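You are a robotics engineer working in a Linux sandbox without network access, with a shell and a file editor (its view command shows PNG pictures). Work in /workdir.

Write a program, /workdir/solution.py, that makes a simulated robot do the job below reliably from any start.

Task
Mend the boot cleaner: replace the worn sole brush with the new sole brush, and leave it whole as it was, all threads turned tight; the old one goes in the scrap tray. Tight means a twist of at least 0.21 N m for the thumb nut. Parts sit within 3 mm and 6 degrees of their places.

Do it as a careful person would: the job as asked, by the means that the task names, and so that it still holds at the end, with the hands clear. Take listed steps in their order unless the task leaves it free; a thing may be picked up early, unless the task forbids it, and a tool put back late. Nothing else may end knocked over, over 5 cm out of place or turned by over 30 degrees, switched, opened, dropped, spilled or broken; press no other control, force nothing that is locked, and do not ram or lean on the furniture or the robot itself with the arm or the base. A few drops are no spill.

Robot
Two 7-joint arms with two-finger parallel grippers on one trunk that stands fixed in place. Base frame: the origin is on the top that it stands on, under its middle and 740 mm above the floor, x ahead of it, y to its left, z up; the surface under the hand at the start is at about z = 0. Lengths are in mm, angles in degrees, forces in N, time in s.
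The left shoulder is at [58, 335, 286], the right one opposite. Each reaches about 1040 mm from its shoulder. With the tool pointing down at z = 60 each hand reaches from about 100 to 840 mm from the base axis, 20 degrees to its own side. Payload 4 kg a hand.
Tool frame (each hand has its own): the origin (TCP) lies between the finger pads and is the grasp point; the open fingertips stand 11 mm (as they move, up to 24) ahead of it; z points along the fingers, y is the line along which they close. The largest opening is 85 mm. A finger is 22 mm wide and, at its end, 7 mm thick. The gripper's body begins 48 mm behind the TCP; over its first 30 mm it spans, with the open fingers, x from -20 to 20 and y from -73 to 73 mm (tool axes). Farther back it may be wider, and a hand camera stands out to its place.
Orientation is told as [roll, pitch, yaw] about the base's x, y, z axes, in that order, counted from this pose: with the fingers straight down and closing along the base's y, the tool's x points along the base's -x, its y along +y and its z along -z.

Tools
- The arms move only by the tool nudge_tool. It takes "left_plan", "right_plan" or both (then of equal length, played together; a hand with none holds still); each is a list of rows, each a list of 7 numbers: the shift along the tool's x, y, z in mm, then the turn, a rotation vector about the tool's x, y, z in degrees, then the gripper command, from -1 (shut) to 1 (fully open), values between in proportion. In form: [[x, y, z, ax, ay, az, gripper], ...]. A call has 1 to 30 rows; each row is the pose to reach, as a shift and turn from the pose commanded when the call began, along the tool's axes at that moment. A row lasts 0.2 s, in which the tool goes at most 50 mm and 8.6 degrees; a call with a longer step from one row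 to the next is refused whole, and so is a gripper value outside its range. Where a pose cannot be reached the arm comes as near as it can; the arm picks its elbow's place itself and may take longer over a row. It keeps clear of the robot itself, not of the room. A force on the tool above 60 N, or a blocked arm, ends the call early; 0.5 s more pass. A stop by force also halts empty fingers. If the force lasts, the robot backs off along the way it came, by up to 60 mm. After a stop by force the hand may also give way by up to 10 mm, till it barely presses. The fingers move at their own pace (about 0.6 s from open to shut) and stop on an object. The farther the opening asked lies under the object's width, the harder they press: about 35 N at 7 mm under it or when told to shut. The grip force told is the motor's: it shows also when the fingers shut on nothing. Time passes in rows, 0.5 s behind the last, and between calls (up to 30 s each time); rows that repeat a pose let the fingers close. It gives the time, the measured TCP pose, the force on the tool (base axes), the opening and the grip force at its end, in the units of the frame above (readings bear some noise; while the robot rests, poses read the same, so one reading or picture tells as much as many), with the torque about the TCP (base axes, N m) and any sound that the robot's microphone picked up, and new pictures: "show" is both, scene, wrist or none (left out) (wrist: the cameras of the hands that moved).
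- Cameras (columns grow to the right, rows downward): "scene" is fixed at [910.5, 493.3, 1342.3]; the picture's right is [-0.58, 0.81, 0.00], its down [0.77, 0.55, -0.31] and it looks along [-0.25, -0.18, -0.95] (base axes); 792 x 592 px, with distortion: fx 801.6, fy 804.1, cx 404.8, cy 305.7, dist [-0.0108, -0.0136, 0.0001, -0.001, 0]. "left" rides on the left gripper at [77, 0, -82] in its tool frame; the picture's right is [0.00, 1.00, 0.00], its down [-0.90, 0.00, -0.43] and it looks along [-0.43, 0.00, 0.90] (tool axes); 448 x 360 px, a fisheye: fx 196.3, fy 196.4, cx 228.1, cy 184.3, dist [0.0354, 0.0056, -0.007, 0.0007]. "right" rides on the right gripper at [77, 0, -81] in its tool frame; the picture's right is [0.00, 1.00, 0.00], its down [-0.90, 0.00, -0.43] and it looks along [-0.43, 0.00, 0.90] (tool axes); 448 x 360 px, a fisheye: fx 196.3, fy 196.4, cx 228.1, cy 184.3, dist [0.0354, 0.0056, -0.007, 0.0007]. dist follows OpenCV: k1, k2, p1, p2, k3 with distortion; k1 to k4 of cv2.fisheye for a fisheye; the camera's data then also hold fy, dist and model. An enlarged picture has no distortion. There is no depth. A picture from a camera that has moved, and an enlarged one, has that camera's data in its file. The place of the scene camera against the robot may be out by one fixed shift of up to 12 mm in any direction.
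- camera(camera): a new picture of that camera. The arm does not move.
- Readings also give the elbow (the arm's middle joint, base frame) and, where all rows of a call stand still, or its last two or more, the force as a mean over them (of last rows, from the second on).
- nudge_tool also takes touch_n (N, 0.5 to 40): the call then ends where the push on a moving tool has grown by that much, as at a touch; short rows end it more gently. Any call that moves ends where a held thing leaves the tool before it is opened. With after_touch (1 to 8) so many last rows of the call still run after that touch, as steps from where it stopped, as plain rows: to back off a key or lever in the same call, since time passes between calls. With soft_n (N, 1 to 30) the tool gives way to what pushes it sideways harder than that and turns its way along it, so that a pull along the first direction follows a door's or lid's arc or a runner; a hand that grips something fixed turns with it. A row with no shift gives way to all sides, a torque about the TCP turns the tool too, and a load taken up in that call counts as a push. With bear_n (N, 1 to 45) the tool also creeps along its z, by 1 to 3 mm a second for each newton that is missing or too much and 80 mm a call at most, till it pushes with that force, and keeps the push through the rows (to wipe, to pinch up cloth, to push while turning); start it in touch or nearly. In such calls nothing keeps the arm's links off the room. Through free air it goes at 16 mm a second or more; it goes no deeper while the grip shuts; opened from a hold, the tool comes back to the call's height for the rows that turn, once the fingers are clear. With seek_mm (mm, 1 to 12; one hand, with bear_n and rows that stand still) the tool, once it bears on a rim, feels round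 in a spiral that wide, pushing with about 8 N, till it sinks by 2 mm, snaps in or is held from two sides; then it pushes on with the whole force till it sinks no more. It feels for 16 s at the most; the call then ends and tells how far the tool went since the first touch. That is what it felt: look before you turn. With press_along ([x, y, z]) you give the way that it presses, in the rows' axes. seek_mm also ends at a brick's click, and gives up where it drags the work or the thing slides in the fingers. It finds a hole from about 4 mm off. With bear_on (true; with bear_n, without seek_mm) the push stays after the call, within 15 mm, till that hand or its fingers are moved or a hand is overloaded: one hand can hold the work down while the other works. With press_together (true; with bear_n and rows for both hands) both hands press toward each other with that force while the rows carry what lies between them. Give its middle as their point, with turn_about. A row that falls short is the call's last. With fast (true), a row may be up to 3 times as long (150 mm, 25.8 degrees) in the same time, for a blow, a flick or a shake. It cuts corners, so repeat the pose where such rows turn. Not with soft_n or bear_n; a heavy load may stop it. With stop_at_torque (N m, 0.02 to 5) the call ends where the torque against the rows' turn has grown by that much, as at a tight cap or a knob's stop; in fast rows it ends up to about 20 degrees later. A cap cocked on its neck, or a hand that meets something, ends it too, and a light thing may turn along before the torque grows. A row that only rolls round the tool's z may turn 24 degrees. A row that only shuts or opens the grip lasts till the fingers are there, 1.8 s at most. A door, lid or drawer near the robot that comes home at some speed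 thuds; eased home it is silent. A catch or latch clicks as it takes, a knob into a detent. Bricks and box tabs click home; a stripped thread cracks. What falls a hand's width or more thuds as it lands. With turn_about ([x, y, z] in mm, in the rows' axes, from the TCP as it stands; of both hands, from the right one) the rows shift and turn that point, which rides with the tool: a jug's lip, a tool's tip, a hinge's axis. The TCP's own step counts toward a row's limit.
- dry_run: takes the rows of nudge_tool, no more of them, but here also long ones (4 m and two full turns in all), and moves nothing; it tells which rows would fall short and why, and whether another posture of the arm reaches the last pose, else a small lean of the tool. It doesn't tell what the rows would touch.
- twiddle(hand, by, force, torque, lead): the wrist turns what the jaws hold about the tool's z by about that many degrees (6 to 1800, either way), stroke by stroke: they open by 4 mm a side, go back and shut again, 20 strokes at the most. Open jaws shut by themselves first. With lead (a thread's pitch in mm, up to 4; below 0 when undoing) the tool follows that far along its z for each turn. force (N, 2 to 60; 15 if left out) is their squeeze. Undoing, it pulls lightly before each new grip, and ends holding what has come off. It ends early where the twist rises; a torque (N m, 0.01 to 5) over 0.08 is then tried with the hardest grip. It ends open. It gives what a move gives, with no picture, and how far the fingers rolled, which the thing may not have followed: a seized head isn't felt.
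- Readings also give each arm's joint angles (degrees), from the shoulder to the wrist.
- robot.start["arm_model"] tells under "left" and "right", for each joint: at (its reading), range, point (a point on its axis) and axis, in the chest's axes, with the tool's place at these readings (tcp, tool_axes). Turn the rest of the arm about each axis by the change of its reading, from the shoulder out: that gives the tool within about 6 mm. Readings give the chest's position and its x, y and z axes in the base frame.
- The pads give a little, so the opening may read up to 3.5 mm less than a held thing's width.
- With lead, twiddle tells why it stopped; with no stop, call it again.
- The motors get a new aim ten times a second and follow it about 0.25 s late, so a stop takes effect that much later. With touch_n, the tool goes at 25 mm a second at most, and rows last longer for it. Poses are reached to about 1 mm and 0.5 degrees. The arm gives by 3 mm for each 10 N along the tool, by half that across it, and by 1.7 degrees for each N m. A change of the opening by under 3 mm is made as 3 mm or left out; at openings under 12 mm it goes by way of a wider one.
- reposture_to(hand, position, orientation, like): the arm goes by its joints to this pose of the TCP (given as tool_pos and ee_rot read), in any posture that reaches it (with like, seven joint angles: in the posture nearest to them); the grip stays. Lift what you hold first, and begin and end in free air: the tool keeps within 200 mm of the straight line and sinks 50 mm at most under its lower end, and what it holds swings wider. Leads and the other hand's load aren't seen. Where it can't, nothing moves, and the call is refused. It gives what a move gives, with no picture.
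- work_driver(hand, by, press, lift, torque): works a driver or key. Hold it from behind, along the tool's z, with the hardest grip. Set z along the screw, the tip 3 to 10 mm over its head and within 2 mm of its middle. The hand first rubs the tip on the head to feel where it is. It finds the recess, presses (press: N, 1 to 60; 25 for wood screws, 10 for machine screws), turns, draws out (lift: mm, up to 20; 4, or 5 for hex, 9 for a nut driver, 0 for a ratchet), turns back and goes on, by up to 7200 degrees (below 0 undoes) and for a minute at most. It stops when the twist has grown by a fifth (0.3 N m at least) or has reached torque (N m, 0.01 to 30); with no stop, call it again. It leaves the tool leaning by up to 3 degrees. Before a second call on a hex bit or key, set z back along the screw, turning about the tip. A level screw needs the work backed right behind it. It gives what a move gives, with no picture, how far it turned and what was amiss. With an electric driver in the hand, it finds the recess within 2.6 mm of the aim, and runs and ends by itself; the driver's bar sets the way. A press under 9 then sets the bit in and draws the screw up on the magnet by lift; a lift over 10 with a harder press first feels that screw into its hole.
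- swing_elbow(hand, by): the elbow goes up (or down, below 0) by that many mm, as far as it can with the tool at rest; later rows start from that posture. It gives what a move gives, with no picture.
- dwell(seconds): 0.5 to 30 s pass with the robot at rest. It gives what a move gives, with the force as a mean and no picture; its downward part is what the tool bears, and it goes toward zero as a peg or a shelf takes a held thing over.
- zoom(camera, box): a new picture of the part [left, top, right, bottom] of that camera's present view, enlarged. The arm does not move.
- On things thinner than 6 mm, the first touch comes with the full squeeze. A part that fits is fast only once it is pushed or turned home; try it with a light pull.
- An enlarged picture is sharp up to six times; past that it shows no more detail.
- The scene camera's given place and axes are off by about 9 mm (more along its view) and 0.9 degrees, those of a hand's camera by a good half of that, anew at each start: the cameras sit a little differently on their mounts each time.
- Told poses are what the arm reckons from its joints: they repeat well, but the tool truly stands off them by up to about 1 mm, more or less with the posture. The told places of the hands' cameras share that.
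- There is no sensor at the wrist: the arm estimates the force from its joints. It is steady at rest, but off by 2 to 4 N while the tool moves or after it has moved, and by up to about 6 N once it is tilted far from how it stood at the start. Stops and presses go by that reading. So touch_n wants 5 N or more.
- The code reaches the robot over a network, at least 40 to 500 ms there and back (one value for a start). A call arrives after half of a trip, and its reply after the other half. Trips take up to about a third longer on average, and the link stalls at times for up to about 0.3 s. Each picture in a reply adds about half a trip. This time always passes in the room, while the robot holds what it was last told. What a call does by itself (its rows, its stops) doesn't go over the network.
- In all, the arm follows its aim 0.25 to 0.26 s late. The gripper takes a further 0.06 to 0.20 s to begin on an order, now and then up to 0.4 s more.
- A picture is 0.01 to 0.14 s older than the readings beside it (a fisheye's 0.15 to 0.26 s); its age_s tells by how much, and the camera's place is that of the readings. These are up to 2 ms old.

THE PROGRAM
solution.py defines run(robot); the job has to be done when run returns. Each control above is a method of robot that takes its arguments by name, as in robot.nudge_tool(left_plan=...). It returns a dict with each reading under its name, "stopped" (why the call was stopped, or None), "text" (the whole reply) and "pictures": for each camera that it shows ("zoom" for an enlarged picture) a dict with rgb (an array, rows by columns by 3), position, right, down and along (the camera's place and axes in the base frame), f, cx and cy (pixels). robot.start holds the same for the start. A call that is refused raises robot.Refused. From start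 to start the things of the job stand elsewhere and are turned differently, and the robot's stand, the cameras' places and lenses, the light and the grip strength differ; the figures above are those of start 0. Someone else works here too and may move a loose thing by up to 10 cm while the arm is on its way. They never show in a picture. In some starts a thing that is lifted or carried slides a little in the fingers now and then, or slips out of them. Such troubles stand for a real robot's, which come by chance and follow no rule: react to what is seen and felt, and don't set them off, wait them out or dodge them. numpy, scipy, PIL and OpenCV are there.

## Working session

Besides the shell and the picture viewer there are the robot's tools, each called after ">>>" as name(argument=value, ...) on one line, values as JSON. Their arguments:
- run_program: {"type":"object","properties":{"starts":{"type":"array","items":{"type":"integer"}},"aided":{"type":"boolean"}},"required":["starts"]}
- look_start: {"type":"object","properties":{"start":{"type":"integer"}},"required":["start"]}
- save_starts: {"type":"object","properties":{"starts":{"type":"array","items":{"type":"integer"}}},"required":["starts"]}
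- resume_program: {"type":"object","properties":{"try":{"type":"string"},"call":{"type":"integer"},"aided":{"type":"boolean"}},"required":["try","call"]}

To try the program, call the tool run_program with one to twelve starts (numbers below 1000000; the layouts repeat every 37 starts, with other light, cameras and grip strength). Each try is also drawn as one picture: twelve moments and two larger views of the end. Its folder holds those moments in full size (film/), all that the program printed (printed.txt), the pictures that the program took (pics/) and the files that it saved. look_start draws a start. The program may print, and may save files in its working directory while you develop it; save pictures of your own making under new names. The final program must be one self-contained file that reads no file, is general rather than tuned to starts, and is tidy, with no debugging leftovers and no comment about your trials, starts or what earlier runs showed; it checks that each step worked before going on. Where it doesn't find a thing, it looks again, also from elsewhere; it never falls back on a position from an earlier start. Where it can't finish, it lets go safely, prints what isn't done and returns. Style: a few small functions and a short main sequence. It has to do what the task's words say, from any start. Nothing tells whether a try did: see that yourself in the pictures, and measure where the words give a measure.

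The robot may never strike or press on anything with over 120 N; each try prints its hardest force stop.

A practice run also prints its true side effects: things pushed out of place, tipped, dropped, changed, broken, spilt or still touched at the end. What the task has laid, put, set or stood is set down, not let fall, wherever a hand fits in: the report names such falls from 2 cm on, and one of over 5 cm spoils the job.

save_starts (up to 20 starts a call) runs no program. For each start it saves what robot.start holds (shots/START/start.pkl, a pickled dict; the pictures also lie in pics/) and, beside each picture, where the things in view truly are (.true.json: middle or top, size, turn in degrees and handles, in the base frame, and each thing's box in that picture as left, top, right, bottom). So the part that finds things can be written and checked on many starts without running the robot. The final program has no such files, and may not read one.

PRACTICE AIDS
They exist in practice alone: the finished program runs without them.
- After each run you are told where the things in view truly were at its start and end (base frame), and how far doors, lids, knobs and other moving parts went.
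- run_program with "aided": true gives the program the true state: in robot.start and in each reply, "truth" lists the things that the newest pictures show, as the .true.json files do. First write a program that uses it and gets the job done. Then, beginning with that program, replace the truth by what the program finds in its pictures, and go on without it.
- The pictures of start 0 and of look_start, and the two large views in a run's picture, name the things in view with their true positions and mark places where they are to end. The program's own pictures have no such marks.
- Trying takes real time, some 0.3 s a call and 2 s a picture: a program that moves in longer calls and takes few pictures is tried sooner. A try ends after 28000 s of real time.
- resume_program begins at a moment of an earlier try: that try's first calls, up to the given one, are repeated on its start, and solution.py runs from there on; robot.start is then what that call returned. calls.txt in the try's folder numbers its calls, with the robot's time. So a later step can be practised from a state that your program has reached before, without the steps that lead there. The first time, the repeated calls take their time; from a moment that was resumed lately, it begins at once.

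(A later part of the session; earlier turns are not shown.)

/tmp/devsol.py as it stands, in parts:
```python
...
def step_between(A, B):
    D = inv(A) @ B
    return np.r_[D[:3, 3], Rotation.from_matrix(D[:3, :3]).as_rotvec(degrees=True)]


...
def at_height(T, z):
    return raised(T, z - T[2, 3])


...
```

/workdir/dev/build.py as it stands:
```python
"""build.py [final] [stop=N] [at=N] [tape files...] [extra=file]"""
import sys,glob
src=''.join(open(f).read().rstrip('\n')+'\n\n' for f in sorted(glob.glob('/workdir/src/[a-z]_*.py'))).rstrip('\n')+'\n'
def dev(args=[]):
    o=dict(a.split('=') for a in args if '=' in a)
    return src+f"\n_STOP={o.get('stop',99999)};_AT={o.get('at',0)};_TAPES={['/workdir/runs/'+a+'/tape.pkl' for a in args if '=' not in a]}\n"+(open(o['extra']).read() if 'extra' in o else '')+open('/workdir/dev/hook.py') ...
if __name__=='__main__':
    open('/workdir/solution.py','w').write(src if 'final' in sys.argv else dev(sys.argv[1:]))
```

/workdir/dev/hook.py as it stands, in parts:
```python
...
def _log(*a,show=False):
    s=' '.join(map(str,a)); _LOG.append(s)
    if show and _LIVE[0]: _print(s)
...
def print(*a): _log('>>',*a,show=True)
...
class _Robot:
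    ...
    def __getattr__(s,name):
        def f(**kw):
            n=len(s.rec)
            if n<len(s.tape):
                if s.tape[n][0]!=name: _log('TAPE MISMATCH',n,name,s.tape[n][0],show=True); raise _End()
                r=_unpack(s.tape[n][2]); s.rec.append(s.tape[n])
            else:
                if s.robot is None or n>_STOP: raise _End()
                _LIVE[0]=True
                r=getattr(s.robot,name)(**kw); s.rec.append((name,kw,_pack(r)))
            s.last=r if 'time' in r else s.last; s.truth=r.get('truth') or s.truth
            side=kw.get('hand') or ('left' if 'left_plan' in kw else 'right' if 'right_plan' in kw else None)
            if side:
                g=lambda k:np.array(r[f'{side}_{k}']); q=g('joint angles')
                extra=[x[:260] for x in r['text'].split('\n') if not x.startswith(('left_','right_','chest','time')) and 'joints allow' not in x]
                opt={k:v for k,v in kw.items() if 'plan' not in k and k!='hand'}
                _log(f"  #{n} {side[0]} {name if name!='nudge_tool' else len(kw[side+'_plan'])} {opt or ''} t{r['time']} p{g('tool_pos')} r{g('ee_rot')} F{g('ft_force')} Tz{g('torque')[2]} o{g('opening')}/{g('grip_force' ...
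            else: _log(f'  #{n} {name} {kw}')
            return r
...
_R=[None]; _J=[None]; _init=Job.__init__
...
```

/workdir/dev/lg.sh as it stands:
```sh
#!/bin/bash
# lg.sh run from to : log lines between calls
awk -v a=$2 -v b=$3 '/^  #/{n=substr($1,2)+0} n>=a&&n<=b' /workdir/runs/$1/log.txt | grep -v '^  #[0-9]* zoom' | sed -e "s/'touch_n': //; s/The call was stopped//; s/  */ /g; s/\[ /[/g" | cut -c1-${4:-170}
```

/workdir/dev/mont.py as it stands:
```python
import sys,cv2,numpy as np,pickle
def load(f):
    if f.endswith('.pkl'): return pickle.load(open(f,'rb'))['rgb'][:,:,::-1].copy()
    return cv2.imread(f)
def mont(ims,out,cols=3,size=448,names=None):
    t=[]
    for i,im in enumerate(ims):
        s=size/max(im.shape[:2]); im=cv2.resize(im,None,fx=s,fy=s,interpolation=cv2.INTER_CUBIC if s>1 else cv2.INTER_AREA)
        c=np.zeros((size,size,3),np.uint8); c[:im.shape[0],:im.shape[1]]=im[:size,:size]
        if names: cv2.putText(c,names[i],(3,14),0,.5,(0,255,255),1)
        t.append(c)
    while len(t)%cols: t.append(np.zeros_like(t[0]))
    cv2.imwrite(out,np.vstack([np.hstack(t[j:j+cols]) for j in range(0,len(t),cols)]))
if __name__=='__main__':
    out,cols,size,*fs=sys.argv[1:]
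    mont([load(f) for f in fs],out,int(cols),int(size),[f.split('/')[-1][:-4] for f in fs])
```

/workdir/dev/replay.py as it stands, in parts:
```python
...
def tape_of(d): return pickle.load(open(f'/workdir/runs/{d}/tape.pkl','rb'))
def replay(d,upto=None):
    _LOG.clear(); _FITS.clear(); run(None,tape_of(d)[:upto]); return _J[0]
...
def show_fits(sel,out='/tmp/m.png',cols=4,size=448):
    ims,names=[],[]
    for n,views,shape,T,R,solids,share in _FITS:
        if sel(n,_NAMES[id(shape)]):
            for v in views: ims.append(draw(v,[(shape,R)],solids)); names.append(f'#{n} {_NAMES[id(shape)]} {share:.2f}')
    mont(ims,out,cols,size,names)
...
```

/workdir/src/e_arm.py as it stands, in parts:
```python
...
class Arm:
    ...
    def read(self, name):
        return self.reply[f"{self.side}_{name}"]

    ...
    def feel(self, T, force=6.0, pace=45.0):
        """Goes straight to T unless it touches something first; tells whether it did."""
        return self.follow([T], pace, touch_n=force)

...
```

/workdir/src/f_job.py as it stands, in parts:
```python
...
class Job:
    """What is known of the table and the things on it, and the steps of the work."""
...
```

View /workdir/runs/012_start18/film.png

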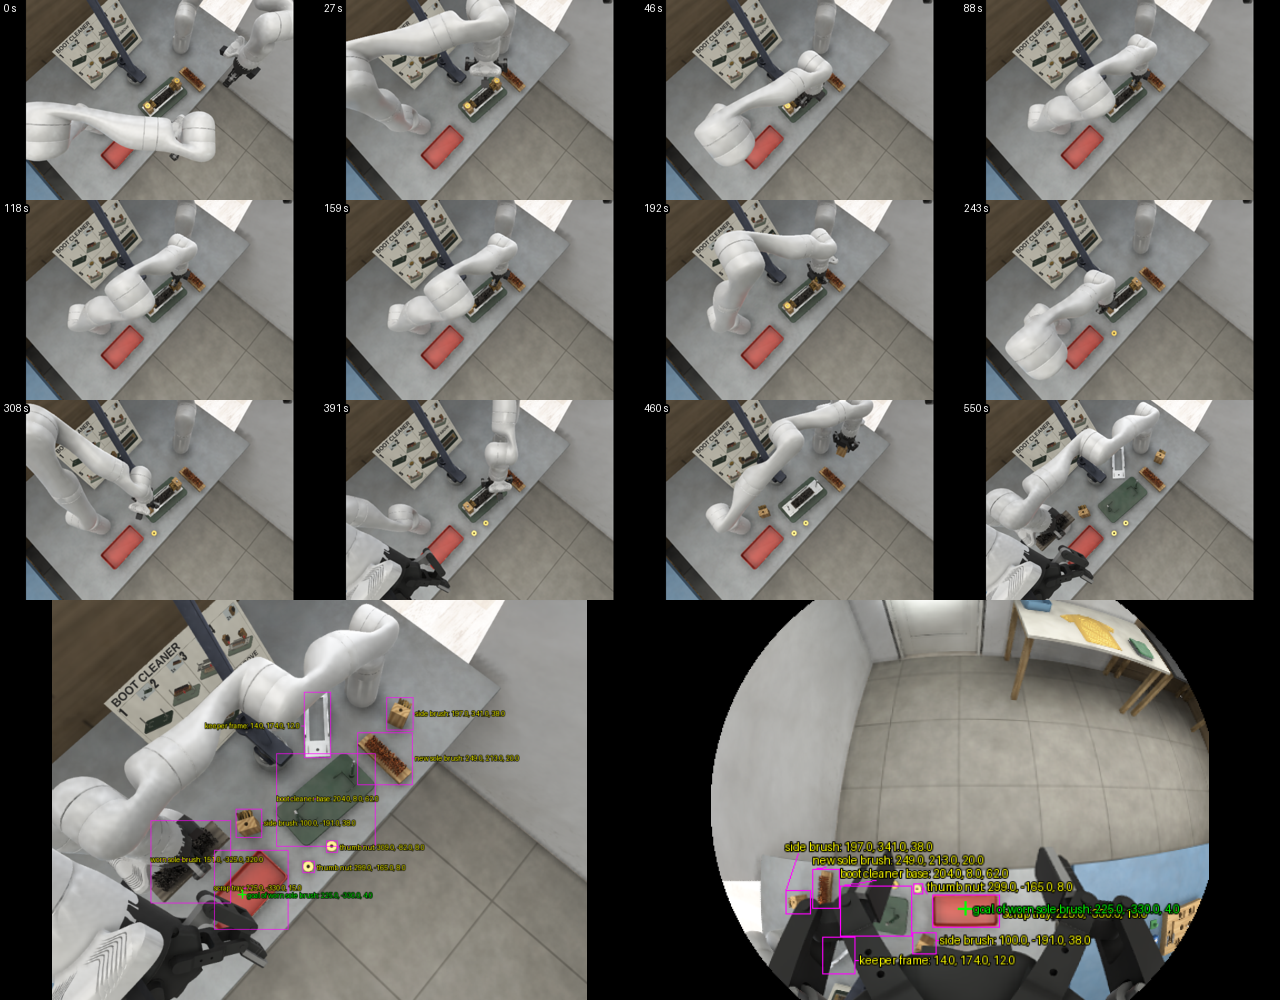

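```bash
cd /workdir; cat /tmp/t9.py; python3 /tmp/t9.py 012_start0 "new sole brush" 190 300; dev/lg.sh 012_start0 232 306 190 | grep -E "lowered|hold ch|BASE"
```

```text
exec(open('/workdir/dev/replay.py').read())
print=_print
d,name,a,b=sys.argv[1:5]
t=tape_of(d)
cam={s:inv(pose(*t[0][2][s+'_tool_pos'],*t[0][2][s+'_ee_rot'][::-1]))@View(_unpack(t[0][2])['pictures'][s]).told for s in ('left','right')}
for n in range(int(a),int(b)):
    nm,kw,r=t[n]
    th=[x for x in r.get('truth') or [] if x['name']==name]
    s=kw.get('camera') or kw.get('hand') or ('left' if 'left_plan' in kw else 'right')
    if nm=='zoom': H=View(_unpack(r)['pictures']['zoom']).told@inv(cam[s])
    else: H=pose(*r[s+'_tool_pos'],*r[s+'_ee_rot'][::-1])
    print(n,nm,s,r.get('time'),_brief(H),[(apply(inv(H),x['centre']),x['yaw'],x['tilt'],x['foot_top_z']) for x in th], list(r.keys()) if n==int(a)+1 else '')
190 nudge_tool right 546.0 [229.6 226.1 154.  -43.2   0.1   0. ] [(array([ -14.9,    2.1, -134. ]), 136.0, 0, [0.0, 40.0])] 
191 zoom right None [230.1 226.  154.2 -43.1   0.1   0. ] [(array([ -15.4,    1.8, -134.2]), 136.0, 0, [0.0, 40.0])] ['stopped', 'text', '2.20 times; it has an f, cx and cy of its own', 'truth', 'pictures']
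192 nudge_tool right 548.9 [231.7 227.9  71.1 -44.2   0.1   0.1] [(array([-15.3,  -1. , -51.1]), 136.0, 0, [0.0, 40.0])] 
193 nudge_tool right 551.5 [231.6 227.4  24.5 -44.2   0.1   0.1] [(array([-15.7,  -0.5,  -4.5]), 136.0, 0, [0.0, 40.0])] 
194 nudge_tool right 552.9 [231.8 227.6  24.6 -44.2   0.1   0.1] [(array([-16.4,  -0.1,  -4.6]), 136.0, 0, [0.0, 40.0])] 
195 nudge_tool right 554.5 [231.5 227.7  33.1 -44.2   0.1   0.1] [(array([-16.1,   0.1,  -5.1]), 136.0, 0, [9.0, 48.0])] 
196 nudge_tool right 555.5 [232.2 227.8  39.8 -44.2   0.1   0.1] [(array([-15.8,   0.2,  -4.8]), 136.0, 0, [15.0, 55.0])] 
197 nudge_tool right 560.5 [ 626.1  -48.2  114.6 -150.1    0.1   -0. ] [(array([-16.1,  -0.2,  -4.6]), 30.0, 0, [90.0, 130.0])] 
198 zoom right None [ 626.5  -49.5  114.8 -150.1    0.1    0.1] [(array([-16.4,  -1.5,  -4.9]), 30.0, 0, [90.0, 130.0])] 
199 nudge_tool right 562.1 [ 627.2  -46.   113.7 -150.     0.1    0. ] [(array([-15.9,  -0. ,  -4.7]), 30.0, 0, [89.0, 129.0])] 
200 nudge_tool right 566.4 [ 627.2  -46.    27.9 -150.1    0.1   -0. ] [(array([-15.9,  -0.1,  -4.9]), 30.0, 0, [3.0, 43.0])] 
201 nudge_tool right 568.9 [ 628.1  -45.1   24.8 -150.     0.1    0. ] [(array([-16.1,  -0.1,  -4.8]), 30.0, 0, [0.0, 40.0])] 
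202 nudge_tool right 570.1 [ 627.4  -46.    25.  -150.1    0.1   -0. ] [(array([-17.1,  -0.5,  -5. ]), 30.0, 0, [0.0, 40.0])] 
203 nudge_tool right 572.0 [ 627.3  -45.9   54.8 -150.1    0.2    0. ] [(array([-17.1,  -0.4, -34.9]), 30.0, 0, [0.0, 40.0])] 
204 nudge_tool right 574.3 [ 626.3  -46.7  340.  -150.1    0.2    0.1] [(array([ -17.3,   -1.1, -320.1]), 30.0, 0, [0.0, 40.0])] 
205 nudge_tool right 578.8 [ 388.5 -330.2  658.6  179.6   40.2   -0.5] [(array([ 220.1, -289.3, -652.6]), 30.0, 0, [0.0, 40.0])] 
206 nudge_tool left 580.7 [ 420.   331.   481.  -179.9    0.     0. ] [(array([-221.4,  368.4, -461. ]), 30.0, 0, [0.0, 40.0])] 
207 nudge_tool left 585.9 [ 627.2  -46.1  155.8 -150.1    0.1    0.2] [(array([ -17.1,   -1. , -135.8]), 30.0, 0, [0.0, 40.0])] 
208 zoom left None [ 628.5  -47.5  156.3 -150.     0.     0.3] [(array([ -16.8,   -3. , -136.3]), 30.0, 0, [0.0, 40.0])] 
209 nudge_tool left 588.8 [ 629.   -45.    71.7 -149.3   -0.1   -0.1] [(array([-15.4,  -0.2, -51.7]), 30.0, 0, [0.0, 40.0])] 
210 nudge_tool left 591.5 [ 628.9  -44.5   25.1 -149.3   -0.1   -0.1] [(array([-15.1,   0.2,  -5.1]), 30.0, 0, [0.0, 40.0])] 
211 nudge_tool left 592.6 [ 628.9  -44.6   25.4 -149.3   -0.1    0. ] [(array([-15.2,   0.2,  -5.4]), 30.0, 0, [0.0, 40.0])] 
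212 nudge_tool left 594.2 [ 629.3  -45.3   33.2 -149.3   -0.1   -0.1] [(array([-14.7,   0.2,  -5.2]), 30.0, 0, [8.0, 48.0])] 
213 nudge_tool left 595.3 [ 628.7  -45.1   40.9 -149.3   -0.1   -0.1] [(array([-15.1,   0.7,  -5.9]), 30.0, 0, [15.0, 55.0])] 
214 nudge_tool left 599.3 [439.8 182.8 169.6 165.6  -0.1  -0.1] [(array([-14.7,   0.2,  -5.6]), -15.0, 0, [144.0, 184.0])] 
215 zoom left None [440.6 180.8 169.7 165.7  -0.1  -0. ] [(array([-13.5,  -1.6,  -5.7]), -15.0, 0, [144.0, 184.0])] 
216 nudge_tool left 602.6 [490.  376.6 170.4 165.7  -0.1  -0.1] [(array([-14.5,   0. ,  -5.4]), -15.0, 0, [145.0, 184.0])] 
217 zoom left None [490.8 374.4 170.5 165.7  -0.1  -0. ] [(array([-13.2,  -1.9,  -5.5]), -15.0, 0, [145.0, 184.0])] 
218 nudge_tool left 605.6 [464.5 279.5 163.1 166.3  -0.1   0. ] [(array([-14.9,  -0. ,  -6.1]), -14.0, 0, [138.0, 177.0])] 
219 zoom left None [465.5 277.4 163.4 166.4  -0.1   0. ] [(array([-13.4,  -1.8,  -6.4]), -14.0, 0, [138.0, 177.0])] 
220 nudge_tool left 607.2 [465.4 277.6 162.7 166.8  -0.1   0. ] [(array([-15. ,   0.2,  -5.7]), -14.0, 0, [137.0, 177.0])] 
221 nudge_tool left 612.9 [466.  278.3  42.2 166.5   0.6   0. ] [(array([-14.3,  -0.1,  -5.4]), -14.0, 2, [14.0, 60.0])] 
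222 nudge_tool left 614.4 [465.7 278.3  41.8 166.4   0.5   0.1] [(array([-14.6,  -0.2,  -4.9]), -14.0, 2, [14.0, 60.0])] 
223 nudge_tool left 619.9 [465.4 278.2 159.9 166.7   0.3  -0.1] [(array([-13.9,  -0. ,  -5. ]), -14.0, 2, [132.0, 177.0])] 
224 nudge_tool left 622.5 [442.9 181.1 169.5 166.7   0.2  -0.1] [(array([-14.4,  -0.2,  -5.6]), -14.0, 2, [142.0, 187.0])] 
225 zoom left None [443.8 178.9 169.6 166.7   0.2   0. ] [(array([-13.1,  -2.2,  -5.6]), -14.0, 2, [142.0, 187.0])] 
226 nudge_tool left 625.8 [488.5 375.5 169.6 166.7   0.2  -0.1] [(array([-13.9,   0.3,  -5.6]), -14.0, 2, [142.0, 187.0])] 
227 zoom left None [489.5 373.2 169.6 166.8   0.2   0. ] [(array([-12.5,  -1.7,  -5.6]), -14.0, 2, [142.0, 187.0])] 
228 nudge_tool left 628.8 [465.  278.  161.8 166.7   0.2  -0.1] [(array([-14.3,  -0.3,  -4.9]), -14.0, 2, [134.0, 179.0])] 
229 zoom left None [465.9 275.9 161.7 166.7   0.2   0. ] [(array([-13. ,  -2.2,  -4.7]), -14.0, 2, [134.0, 179.0])] 
230 nudge_tool left 630.5 [465.5 277.8 161.9 165.8   0.2   0. ] [(array([-14.7,  -0.8,  -5. ]), -14.0, 2, [134.0, 179.0])] 
231 nudge_tool left 636.0 [465.9 277.8  42.5 165.8   0.2  -0.1] [(array([-14.6,   0.2,  -5.6]), -14.0, 2, [15.0, 60.0])] 
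232 nudge_tool left 640.4 [465.1 278.4  41.6 165.9   0.1   0. ] [(array([-14.3,  -0.1,  -4.6]), -14.0, 2, [14.0, 59.0])] 
233 nudge_tool left 645.7 [464.7 277.7 156.9 165.8   0.2  -0.1] [(array([-14.8,   0.1,  -5. ]), -14.0, 2, [129.0, 175.0])] 
234 nudge_tool left 648.3 [440.1 180.7 166.7 165.8   0.1  -0.1] [(array([-14.4,   0.2,  -4.7]), -14.0, 2, [139.0, 184.0])] 
235 zoom left None [441.2 178.8 166.5 165.9   0.2   0. ] [(array([-12.8,  -1.4,  -4.5]), -14.0, 2, [139.0, 184.0])] 
236 nudge_tool left 651.7 [490.1 374.9 166.4 165.8   0.2   0. ] [(array([-14.2,  -0.6,  -4.4]), -14.0, 2, [139.0, 184.0])] 
237 zoom left None [491.  373.1 166.6 165.9   0.2   0. ] [(array([-12.8,  -2.1,  -4.6]), -14.0, 2, [139.0, 184.0])] 
238 nudge_tool left 654.6 [465.  278.  158.7 165.8   0.1   0. ] [(array([-14.3,  -0.5,  -4.7]), -14.0, 2, [131.0, 176.0])] 
239 zoom left None [465.9 276.  159.2 165.9   0.2   0. ] [(array([-12.9,  -2.2,  -5.2]), -14.0, 2, [132.0, 177.0])] 
240 nudge_tool left 656.3 [465.  277.9 159.  166.3   0.1   0. ] [(array([-14.3,  -0.5,  -5. ]), -14.0, 2, [131.0, 177.0])] 
241 nudge_tool left 661.7 [465.1 278.3  42.  166.3   0.2   0. ] [(array([-14.3,  -0.1,  -5. ]), -14.0, 2, [15.0, 59.0])] 
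242 nudge_tool left 665.1 [464.7 278.7  41.3 166.3   0.1   0. ] [(array([-14.5,  -0.8,  -5.3]), -14.0, 2, [14.0, 58.0])] 
243 nudge_tool left 670.5 [463.9 278.2 154.7 166.3   0.2  -0.1] [(array([-14.4,  -0.2,  -4.8]), -14.0, 2, [128.0, 172.0])] 
244 nudge_tool left 673.0 [440.1 181.  164.2 166.3   0.1  -0.1] [(array([-14.2,  -0.4,  -5.2]), -14.0, 2, [137.0, 181.0])] 
245 zoom left None [441.2 178.8 164.2 166.4   0.1   0. ] [(array([-12.6,  -2.3,  -5.3]), -14.0, 2, [137.0, 181.0])] 
246 nudge_tool left 676.4 [488.9 375.4 165.6 166.4   0.1   0. ] [(array([-14.5,  -0. ,  -4.6]), -14.0, 2, [139.0, 183.0])] 
247 zoom left None [490.2 373.2 165.8 166.4   0.1   0. ] [(array([-12.7,  -1.9,  -4.9]), -14.0, 2, [139.0, 183.0])] 
248 nudge_tool left 679.4 [465.3 278.3 159.1 166.3   0.1   0. ] [(array([-14.1,  -0. ,  -5.1]), -14.0, 2, [132.0, 176.0])] 
249 zoom left None [466.1 276.3 159.3 166.4   0.1   0. ] [(array([-12.8,  -1.8,  -5.4]), -14.0, 2, [132.0, 176.0])] 
250 nudge_tool left 681.1 [465.3 278.3 159.1 166.3   0.1   0. ] [(array([-14.1,  -0. ,  -5.1]), -14.0, 2, [132.0, 176.0])] 
251 nudge_tool left 686.5 [466.2 277.8  42.1 165.9   0.2  -0.1] [(array([-14. ,  -0.6,  -5.2]), -14.0, 2, [15.0, 60.0])] 
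252 nudge_tool left 689.8 [464.7 279.1  40.9 166.1  -0.4   0. ] [(array([-14.7,  -0.4,  -4.8]), -14.0, 1, [14.0, 57.0])] 
253 nudge_tool left 695.2 [464.8 278.3 154.8 166.1   0.   -0.1] [(array([-14.6,  -0.2,  -4.8]), -14.0, 2, [128.0, 172.0])] 
254 nudge_tool left 697.7 [441.  181.3 164.1 166.1  -0.1  -0.1] [(array([-14.4,  -0.2,  -5.1]), -14.0, 2, [137.0, 181.0])] 
255 zoom left None [441.7 179.4 164.1 166.1  -0.   -0. ] [(array([-13.3,  -1.9,  -5.1]), -14.0, 2, [137.0, 181.0])] 
256 nudge_tool left 701.0 [489.8 375.  167.1 166.1   0.   -0.1] [(array([-14.5,  -0.5,  -5.1]), -14.0, 2, [140.0, 184.0])] 
257 zoom left None [490.7 372.8 167.  166.1  -0.1   0. ] [(array([-13.1,  -2.4,  -5. ]), -14.0, 2, [140.0, 184.0])] 
258 nudge_tool left 704.1 [465.5 278.2 159.  166.1   0.   -0.1] [(array([-14.8,  -0.4,  -5. ]), -14.0, 2, [132.0, 176.0])] 
259 zoom left None [466.7 276.2 159.3 166.1  -0.   -0. ] [(array([-13.2,  -2. ,  -5.2]), -14.0, 2, [132.0, 176.0])] 
260 nudge_tool left 705.8 [465.5 278.2 159.  166.1  -0.1  -0.1] [(array([-14.9,  -0.4,  -5. ]), -14.0, 2, [132.0, 176.0])] 
261 nudge_tool left 711.2 [465.4 278.1  42.3 166.   -0.1  -0.1] [(array([-14. ,  -0.3,  -5.3]), -14.0, 1, [15.0, 59.0])] 
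262 nudge_tool left 714.5 [464.7 278.8  40.2 166.1  -0.6  -0.1] [(array([-14.6,  -0.7,  -5. ]), -14.0, 1, [14.0, 56.0])] 
263 nudge_tool left 719.9 [465.  278.1 156.2 166.    0.   -0.1] [(array([-14.3,  -0.4,  -5.2]), -14.0, 2, [129.0, 173.0])] 
264 nudge_tool left 722.5 [440.2 180.7 166.3 166.    0.   -0.1] [(array([-14.3,   0.3,  -5.3]), -14.0, 2, [139.0, 183.0])] 
265 zoom left None [441.2 178.7 166.2 166.1   0.   -0. ] [(array([-12.9,  -1.5,  -5.2]), -14.0, 2, [139.0, 183.0])] 
266 nudge_tool left 725.8 [489.9 375.4 166.5 166.    0.   -0.1] [(array([-14.5,  -0.1,  -4.5]), -14.0, 2, [140.0, 184.0])] 
267 zoom left None [491.1 373.1 166.7 166.1   0.   -0. ] [(array([-12.8,  -2.1,  -4.7]), -14.0, 2, [140.0, 184.0])] 
268 nudge_tool left 728.8 [465.6 278.1 158.9 166.    0.   -0.1] [(array([-14.7,  -0.5,  -4.9]), -14.0, 2, [132.0, 176.0])] 
269 zoom left None [466.5 276.  158.9 166.1   0.   -0. ] [(array([-13.4,  -2.3,  -4.9]), -14.0, 2, [132.0, 176.0])] 
270 nudge_tool left 730.5 [465.6 278.1 159.  166.    0.   -0.1] [(array([-14.7,  -0.5,  -5. ]), -14.0, 2, [132.0, 176.0])] 
271 nudge_tool left 735.9 [466.2 278.4  42.9 166.    0.   -0.1] [(array([-14.2,  -0. ,  -4.9]), -14.0, 2, [16.0, 60.0])] 
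272 nudge_tool left 739.9 [464.8 278.2  41.  166.1   0.   -0.1] [(array([-14.6,  -0.3,  -5. ]), -14.0, 2, [14.0, 58.0])] 
273 nudge_tool left 745.2 [465.6 277.  156.3 166.1   0.1   0. ] [(array([-13.7,  -0.3,  -4.3]), -14.0, 2, [129.0, 174.0])] 
274 nudge_tool left 747.8 [441.3 180.5 166.1 166.1   0.1   0. ] [(array([-14.1,   0.1,  -5.1]), -14.0, 2, [139.0, 184.0])] 
275 zoom left None [442.4 178.2 166.4 166.1   0.1   0.1] [(array([-12.5,  -1.8,  -5.4]), -14.0, 2, [139.0, 184.0])] 
276 nudge_tool left 751.2 [490.5 374.5 166.5 166.1   0.1   0. ] [(array([-13.9,   0.2,  -4.5]), -14.0, 2, [139.0, 184.0])] 
277 zoom left None [491.4 372.2 166.4 166.2   0.1   0.1] [(array([-12.5,  -1.9,  -5.4]), -14.0, 2, [139.0, 184.0])] 
278 nudge_tool left 754.2 [464.8 278.9 159.4 166.1   0.1   0. ] [(array([-14.5,  -0.6,  -5.4]), -14.0, 2, [132.0, 177.0])] 
279 zoom left None [465.8 276.7 159.1 166.2   0.1   0.1] [(array([-12.9,  -2.5,  -5.1]), -14.0, 2, [132.0, 177.0])] 
280 nudge_tool left 755.9 [465.5 278.2 160.1 166.1   0.1   0. ] [(array([-13.9,  -0.1,  -5.1]), -14.0, 2, [133.0, 177.0])] 
281 nudge_tool left 761.4 [464.7 278.3  42.1 166.1   0.1   0. ] [(array([-14.7,  -0.2,  -5.1]), -14.0, 2, [15.0, 60.0])] 
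282 nudge_tool left 766.1 [464.2 278.3  38.9 166.   -0.6  -0.2] [(array([-14.2,  -0.1,  -4.8]), -14.0, 0, [14.0, 54.0])] 
283 nudge_tool left 767.2 [464.5 278.1  38.9 166.   -0.4  -0.2] [(array([-14.9,  -0.5,  -4.8]), -14.0, 0, [14.0, 54.0])] 
284 nudge_tool left 768.6 [464.6 278.1  38.9 166.   -0.3  -0.2] [(array([-14.7,  -0.5,  -4.8]), -14.0, 0, [14.0, 54.0])] 
285 nudge_tool left 774.1 [465.2 277.9 157.1 166.    0.    0.2] [(array([-15.3,   0.2,  -5.1]), -14.0, 0, [132.0, 173.0])] 
286 nudge_tool left 776.7 [440.4 181.1 166.8 166.    0.    0.2] [(array([-14.9,  -0.5,  -4.8]), -14.0, 0, [142.0, 182.0])] 
287 zoom left None [441.4 179.  166.9 166.    0.    0.2] [(array([-13.4,  -2.3,  -4.9]), -14.0, 0, [142.0, 182.0])] 
288 nudge_tool left 780.1 [489.6 375.6 166.4 166.1   0.   -0.1] [(array([-14.8,   0. ,  -5.4]), -14.0, 0, [141.0, 182.0])] 
289 zoom left None [490.5 373.5 166.7 166.1   0.   -0.1] [(array([-13.4,  -1.8,  -5.7]), -14.0, 0, [141.0, 182.0])] 
290 nudge_tool left 783.0 [465.1 278.2 158.6 166.1   0.   -0.1] [(array([-14.3,  -0.2,  -5.6]), -14.0, 0, [133.0, 173.0])] 
291 zoom left None [466.1 276.  158.4 166.1  -0.   -0.1] [(array([-12.7,  -2.1,  -5.4]), -14.0, 0, [133.0, 173.0])] 
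292 nudge_tool left 784.7 [465.1 278.2 158.6 166.1   0.   -0.1] [(array([-14.3,  -0.2,  -5.6]), -14.0, 0, [133.0, 174.0])] 
293 nudge_tool left 790.0 [464.5 278.2  44.3 166.1   0.   -0.1] [(array([-14.8,  -0.4,  -5.3]), -14.0, 0, [19.0, 59.0])] 
294 nudge_tool left 794.8 [464.5 278.6  39.5 166.1  -0.1  -0.1] [(array([-14.9,   0. ,  -5.5]), -14.0, 0, [14.0, 55.0])] 
295 nudge_tool left 795.8 [464.6 278.6  39.8 166.   -0.3  -0.1] [(array([-14.9,   0. ,  -4.7]), -14.0, 0, [15.0, 55.0])] 
296 nudge_tool left 797.3 [464.6 278.6  39.2 166.   -0.2  -0.1] [(array([-14.9,   0. ,  -5.1]), -14.0, 0, [14.0, 54.0])] 
297 zoom left None [465.4 276.3  39.2 166.   -0.2  -0. ] [(array([-13.5,  -2. ,  -5.1]), -14.0, 0, [14.0, 54.0])] 
298 nudge_tool left 803.3 [466.2 277.3 158.7 166.1   0.   -0.1] [(array([-14.2,  -0.1,  -4.7]), -14.0, 0, [133.0, 174.0])] 
299 nudge_tool left 808.1 [167.1  54.  111.7 119.5   0.1   0.1] [(array([-15.2,  -0.5,  -5.7]), -61.0, 0, [86.0, 127.0])] 
 lowered new sole brush True sway 0.7 off [-0.1 -0.6 5.9 0. 0. -0. ] [0. -0.8 6.3 0. 0.1 -0.1]
 fit#237 BASE [479.5 274.4 0. -13.4 0. 0. ] share 0.59
 hold change [0. -0.2 0.3 -0. -0. -0.3] now [-14.3 -0.7 -20.8 0.2 0. 0. ]
 lowered new sole brush True sway 1.4 off [-0.1 -1.2 5.9 0. 0. -0. ] [0. -0.8 6.3 0. 0.1 -0.1]
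 fit#247 BASE [480. 274.2 0. -13.5 0. 0. ] share 0.58
 hold change [-0. 0.2 -0.4 -0. 0. 0.3] now [-14.3 -0.6 -21.2 0.5 0. 0. ]
 lowered new sole brush True sway 2.0999999999999996 off [0.7 -1.8 5.8 -0. -0. 0. ] [0.6 -1.2 5.5 0. -0.4 0. ]
 fit#257 BASE [479.8 274.2 0. -13.4 0. 0. ] share 0.58
 hold change [0. -0. -0. 0. -0. 0.] now [-14.3 -0.6 -21.2 0.5 0. 0. ]
 lowered new sole brush True sway 2.0999999999999996 off [0.4 -1.8 4.3 0. -0. -0. ] [0.4 -0.9 4.8 -0.1 -0.6 0. ]
 fit#267 BASE [480.2 274.1 0. -13.4 0. 0. ] share 0.57
 hold change [-0. -0.2 -0.1 -0. -0. -0.1] now [-14.3 -0.8 -21.3 0.3 0. 0. ]
 lowered new sole brush True sway 2.0999999999999996 off [1.5 -1. 5.6 0. 0. 0. ] [0.6 -0.5 5.5 -0.1 0. -0.2]
 fit#277 BASE [479.4 274.5 0. -13.4 0. 0. ] share 0.61
 hold change [0. 0.2 0.4 0. 0. 0.1] now [-14.3 -0.6 -20.9 0.4 0. 0. ]
 lowered new sole brush True sway 2.0999999999999996 off [0. -0. 3. 0. -0. 0.] [-0.2 0. 3.8 -0.2 -0.3 -0.2]
 fit#289 BASE [479.7 274.2 0. -13.4 0. 0. ] share 0.59
 hold change [-0.2 -0.1 -2.2 -0. -0. 0.1] now [-14.5 -0.7 -23.1 0.5 0. 0. ]
 lowered new sole brush True sway 2.0999999999999996 off [0. -0. 1.9 -0. 0. 0. ] [0.2 -0.8 1.9 -0.1 -0.2 -0.1]
 hold change [0.4 0. 1.1 0. -0. -0.1] now [-14.1 -0.7 -22. 0.3 0. 0. ]
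 hold change [-0.2 0.2 -1.5 0. 0. 0. ] now [-14.3 -0.5 -23.6 0.4 0. 0. ]
 lowered new sole brush True sway 0.0 off [-0. 0. 1.2 -0. 0. 0. ] [-0.8 -0.8 1.2 -0.1 -0.1 -0.2]
```

```bash
cd /workdir; cat > /tmp/t20.py <<'E'
exec(open('/workdir/dev/replay.py').read())
t=tape_of('012_start0')
for n in (215,217,219,229):
    print(n,t[n][0],[(x['name'],x.get('middle'),x.get('turn') or x) for x in t[n][2].get('truth',[]) if 'base' in x['name'] or 'new' in x['name']])
replay('012_start0',231)
show_fits(lambda n,k:n in(217,219) and (k=='BASE' or True),cols=3,size=560)
E
python3 /tmp/t20.py
```

```text
>> 215 zoom [('boot cleaner base', None, {'name': 'boot cleaner base', 'centre': [478.0, 276.0, 62.0], 'size': [270.0, 140.0, 123.0], 'yaw': 166.0, 'tilt': 0, 'foot_top_z': [0.0, 123.0]}), ('new sole brush', None, {'name': 'new sole brush', 'centre': [454.0, 179.0, 164.0], 'size': [170.0, 50.0, 40.0], 'yaw': -15.0, 'tilt': 0, 'foot_top_z': [144.0, 184.0]})]
>> 217 zoom [('boot cleaner base', None, {'name': 'boot cleaner base', 'centre': [478.0, 276.0, 62.0], 'size': [270.0, 140.0, 123.0], 'yaw': 166.0, 'tilt': 0, 'foot_top_z': [0.0, 123.0]}), ('new sole brush', None, {'name': 'new sole brush', 'centre': [504.0, 373.0, 165.0], 'size': [170.0, 50.0, 40.0], 'yaw': -15.0, 'tilt': 0, 'foot_top_z': [145.0, 184.0]})]
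>> 219 zoom [('boot cleaner base', None, {'name': 'boot cleaner base', 'centre': [478.0, 276.0, 62.0], 'size': [270.0, 140.0, 123.0], 'yaw': 166.0, 'tilt': 0, 'foot_top_z': [0.0, 123.0]}), ('new sole brush', None, {'name': 'new sole brush', 'centre': [479.0, 276.0, 157.0], 'size': [170.0, 50.0, 40.0], 'yaw': -14.0, 'tilt': 0, 'foot_top_z': [138.0, 177.0]})]
>> 229 zoom [('boot cleaner base', None, {'name': 'boot cleaner base', 'centre': [478.0, 276.0, 62.0], 'size': [270.0, 140.0, 123.0], 'yaw': 166.0, 'tilt': 0, 'foot_top_z': [0.0, 123.0]}), ('new sole brush', None, {'name': 'new sole brush', 'centre': [479.0, 275.0, 157.0], 'size': [170.0, 50.0, 40.0], 'yaw': -14.0, 'tilt': 2, 'foot_top_z': [134.0, 179.0]})]
```

```bash
cd /workdir; cat > /tmp/x1.py <<'E'
_old_lower=Job.lower
def _seek(arm,mm=4,n=10):
    arm.reply=arm.robot.nudge_tool(**{f"{arm.side}_plan":[[0,0,0,0,0,0,float(arm.opening/42.5-1)]]*2},bear_n=n,seek_mm=mm)
    arm.aim=arm.pose
def _new_lower(self,hand,ledges,sway):
    if len(_R[0].rec)<len(_R[0].tape) or not ledges: return _old_lower(self,hand,ledges,sway)
    arm=self.arm
    for i in range(4):
        down=lambda dz:at_height(arm.aim,hand[2,3]+dz)
        touched=(arm.aim[2,3]>hand[2,3]+4 and arm.feel(down(3))) or arm.feel(down(-8),pace=1.5)
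        _log('   touch at',step_between(hand,arm.pose))
        if arm.aim[2,3]-hand[2,3]<1.2: break
        _seek(arm)
        _log('   sought to',step_between(hand,arm.pose))
    return touched
Job.lower=_new_lower
E
sed -i 's/extra=\[x\[:260\]/extra=[x[:400]/' dev/hook.py
python3 dev/build.py extra=/tmp/x1.py at=220 stop=300 012_start0
```

```text
(no output)
```

>>> resume_program(try="012_start0", call=220, aided=true)

```text
start 0: the program crashed; ended at 607 s after 0 calls; force stops 0; side effects: bs sole is still touched; picture: runs/013_start0/film.png
truly, at the start (base frame, mm): boot cleaner base middle [478.0, 276.0, 62.0], turned 166.0 degrees; keeper frame middle [478.0, 276.0, 42.0], turned 166.0 degrees; new sole brush middle [220.0, 238.0, 20.0], turned 136.0 degrees; side brush middle [564.0, 254.0, 71.0], turned 166.0 degrees; side brush middle [393.0, 297.0, 71.0], turned -14.0 degrees; thumb nut middle [575.0, 251.0, 117.0], turned 166.0 degrees; thumb nut middle [381.0, 300.0, 117.0], turned 166.0 degrees; worn sole brush middle [478.0, 276.0, 34.0], turned 166.0 degrees; scrap top [780.0, 275.0, 4.0], turned 180.0 degrees; leaflet middle [459.0, -228.0, 133.0], turned 165.0 degrees
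truly, at the end (base frame, mm): boot cleaner base middle [478.0, 276.0, 62.0], turned 166.0 degrees; keeper frame middle [469.0, 115.0, 12.0], turned 165.0 degrees; new sole brush middle [480.0, 274.0, 157.0], turned -14.0 degrees; side brush middle [674.0, 138.0, 38.0], turned 164.0 degrees; side brush middle [354.0, 22.0, 38.0], turned -45.0 degrees; thumb nut middle [286.0, 95.0, 8.0], turned 132.0 degrees; thumb nut middle [516.0, 1.0, 8.0], turned 144.0 degrees; worn sole brush middle [780.0, 274.0, 24.0], turned -180.0 degrees; scrap top [780.0, 275.0, 4.0], turned 180.0 degrees; scrap tray middle [780.0, 275.0, 15.0], turned 180.0 degrees
Traceback (most recent call last):
  File "solution.py", line 1112, in run
    k=[i for i,x in enumerate(t) if abs(x[2]['time']-robot.start['time'])<.051 and np.allclose(x[2]['left_tool_pos']+x[2]['right_tool_pos'],robot.start['left_tool_pos']+robot.start['right_tool_pos'],atol=.3)]
                                        ~~~~^^^^^^^^
KeyError: 'time'
```

```bash
cd /workdir; sed -i "s/if abs(x\[2\]\['time'\]-robot.start\['time'\])<.051/if abs(x[2].get('time',0)-robot.start['time'])<.3/; s/atol=.3)\]/atol=1.5)]/" dev/hook.py
python3 dev/build.py extra=/tmp/x1.py at=220 stop=300 012_start0
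```

```text
(no output)
```

>>> resume_program(try="012_start0", call=220, aided=true)

```text
start 0: the program ran to its end; ended at 881 s after 80 calls; force stops 0; side effects: bs sole is still touched; picture: runs/014_start0/film.png
truly, at the start (base frame, mm): boot cleaner base middle [478.0, 276.0, 62.0], turned 166.0 degrees; keeper frame middle [478.0, 276.0, 42.0], turned 166.0 degrees; new sole brush middle [220.0, 238.0, 20.0], turned 136.0 degrees; side brush middle [564.0, 254.0, 71.0], turned 166.0 degrees; side brush middle [393.0, 297.0, 71.0], turned -14.0 degrees; thumb nut middle [575.0, 251.0, 117.0], turned 166.0 degrees; thumb nut middle [381.0, 300.0, 117.0], turned 166.0 degrees; worn sole brush middle [478.0, 276.0, 34.0], turned 166.0 degrees; scrap top [780.0, 275.0, 4.0], turned 180.0 degrees; leaflet middle [459.0, -228.0, 133.0], turned 165.0 degrees
truly, at the end (base frame, mm): boot cleaner base middle [478.0, 276.0, 62.0], turned 166.0 degrees; keeper frame middle [469.0, 115.0, 12.0], turned 165.0 degrees; new sole brush middle [480.0, 275.0, 155.0], turned -14.0 degrees; side brush middle [674.0, 138.0, 38.0], turned 164.0 degrees; side brush middle [354.0, 22.0, 38.0], turned -45.0 degrees; thumb nut middle [286.0, 95.0, 8.0], turned 132.0 degrees; thumb nut middle [516.0, 1.0, 8.0], turned 144.0 degrees; worn sole brush middle [780.0, 274.0, 24.0], turned -180.0 degrees; scrap top [780.0, 275.0, 4.0], turned 180.0 degrees; scrap tray middle [780.0, 275.0, 15.0], turned 180.0 degrees
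>> the new sole brush did not come down on its place; trying again
>> the new sole brush did not come down on its place; trying again
>> the new sole brush did not come down on its place; trying again
>> the new sole brush did not come down on its place; trying again
>> the left arm did not get where it was sent; trying again
>> the new sole brush did not come down on its place; trying again
>> the new sole brush did not come down on its place; trying again
calls 300 time 880.6 cpu 18
```

```bash
cd /workdir; dev/lg.sh 014_start0 220 246 520 | sed 's/q3,7 [-0-9,]*//; s/stopped in row \([0-9]*\) (left hand): the force on the tool changed by as much as was asked.*/TOUCH \1/' | grep -v "fit#"
```

```text
 #220 l 2 t607.2 p[465.4 277.6 162.7] r[0. -0.1 166.8] F[0.6 1.7 -1.2] Tz-0.15 o50.0/35.1  
 #221 l 3 {6.0} t628.3 p[466.2 278.4 42.4] r[0. 0.7 166.6] F[1.1 4.1 1.9] Tz-0.2 o50.0/34.1  
 #222 l 8 {6.0} t629.9 p[466.1 278.2 41.8] r[0.1 0.7 166.4] F[1. 2.3 0.7] Tz-0.17 o50.0/34.7  ["TOUCH 4
 touch at [-1.3 -0.5 3.6 0.1 0.7 -0.3]
 #223 l 2 {'bear_n': 10, 'seek_mm': 4} t639.9 p[463.7 279.1 38.7] r[0.1 0. 167.1] F[1.6 1.4 0.6] Tz-0.15 o50.4/34.1  ['the left tool went since the first touch: [-2.7, 0.6, -3.1]', 'stopped in row 2 (left hand): it sank and bears again, or is held from two sides; the commanded pose is now the measured one']
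 sought to [1.3 -0.8 0.5 0.1 0. 0.4]
 #224 l 6 {6.0} t641.3 p[463.6 279.1 38.7] r[0.1 0.1 167.1] F[1.7 1.3 -0.6] Tz-0.14 o50.4/34.9  ["TOUCH 3
 touch at [1.4 -0.8 0.5 0.1 0.1 0.4]
 lowered new sole brush True sway 0.0 off [1.3 -0.8 0.5 0.1 0. 0.4] [1.4 -0.8 0.5 0.1 0.1 0.4]
 hold change [0.1 0.3 2. -0. -0. -0.1] now [-14.3 -0.3 -22. -0.2 0. 0. ]
 #226 l 3 {15} t647.4 p[465.4 278.7 158.8] r[0.2 0.1 166.6] F[1.7 1.7 -0.8] Tz-0.24 o50.4/34.7  
>> the new sole brush did not come down on its place; trying again
move new sole brush base
place new sole brush base
locate base
 #227 l 9 t649.9 p[442.9 181.5 166.8] r[0.2 0. 166.6] F[1.7 1.8 -1.2] Tz-0.1 o50.4/35.1  
 #229 l 11 t653.4 p[487.6 376.1 166.6] r[-0.1 0.2 167. ] F[1. 0.8 -1.2] Tz-0.04 o50.4/34.7  
 #231 l 9 t656.4 p[465.5 277.9 160.3] r[-0.1 0.3 167. ] F[1.1 1.7 -0.7] Tz-0.1 o50.4/35.0  
 hold change [-0.3 -0.2 -1. -0. 0. 0.2] now [-14.6 -0.6 -23. -0. 0. -0. ]
 #233 l 2 t658.1 p[465.5 277.9 160.3] r[-0.1 0.3 167. ] F[1. 1.7 -0.7] Tz-0.11 o50.4/34.2  
 #234 l 3 {6.0} t663.6 p[465. 278.3 42.2] r[0.1 0.6 166.4] F[-1.9 3.4 1.6] Tz-0.09 o50.0/35.0  
 #235 l 8 {6.0} t665.2 p[464.7 278.3 40.9] r[0.2 0.7 166.4] F[1.3 1.6 -1.1] Tz-0.02 o50.0/35.1  ["TOUCH 4
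 touch at [-0.1 -0.4 3.7 0.2 0.7 -0.3]
 #236 l 2 {'bear_n': 10, 'seek_mm': 4} t675.7 p[463.9 279. 38.1] r[0.2 -0.3 167.2] F[0.8 0.8 0.4] Tz-0.1 o50.4/34.8  ['the left tool went since the first touch: [-1.0, 0.8, -2.8]', 'stopped in row 2 (left hand): it sank and bears again, or is held from two sides; the commanded pose is now the measured one']
 sought to [0.8 -0.9 0.9 0.2 -0.3 0.5]
 #237 l 6 {6.0} t677.2 p[463.7 279. 38. ] r[0.3 -0.3 167.1] F[0.2 1.2 2.3] Tz-0.1 o50.4/34.7  ["TOUCH 4
 touch at [1. -0.9 0.8 0.3 -0.3 0.4]
 lowered new sole brush True sway 0.7 off [0.8 -0.9 0.8 0.2 -0.3 0.5] [1. -0.9 0.8 0.3 -0.3 0.4]
 hold change [0.2 0.2 2. -0. -0. -0.3] now [-14.4 -0.3 -21.1 -0.4 0. 0. ]
 #239 l 3 {15} t683.3 p[464.5 278.6 158.5] r[0.1 -0.1 167. ] F[1. 1.4 -1.6] Tz-0.21 o50.4/34.7  
>> the new sole brush did not come down on its place; trying again
move new sole brush base
place new sole brush base
locate base
 #240 l 9 t685.9 p[443. 181.2 166.1] r[0.1 -0.1 166.9] F[1.1 1.1 -0.6] Tz-0.12 o50.4/35.1  
 #242 l 11 t689.3 p[487.8 375.8 165.9] r[0.1 -0.1 167. ] F[0.4 1.8 -1.1] Tz-0.17 o50.4/34.8  
 #244 l 9 t692.3 p[465.3 278.6 159.4] r[0.1 -0.1 166.9] F[1.7 1.2 -0.7] Tz-0.22 o50.4/35.4  
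 hold change [-0.3 0. -1.3 -0. 0. 0.3] now [-14.6 -0.4 -22.4 -0.1 0. -0. ]
 #246 l 2 t694.0 p[465.4 278.6 159.5] r[0.1 -0.1 167. ] F[1.7 1.2 -0.6] Tz-0.23 o50.4/34.6  
```

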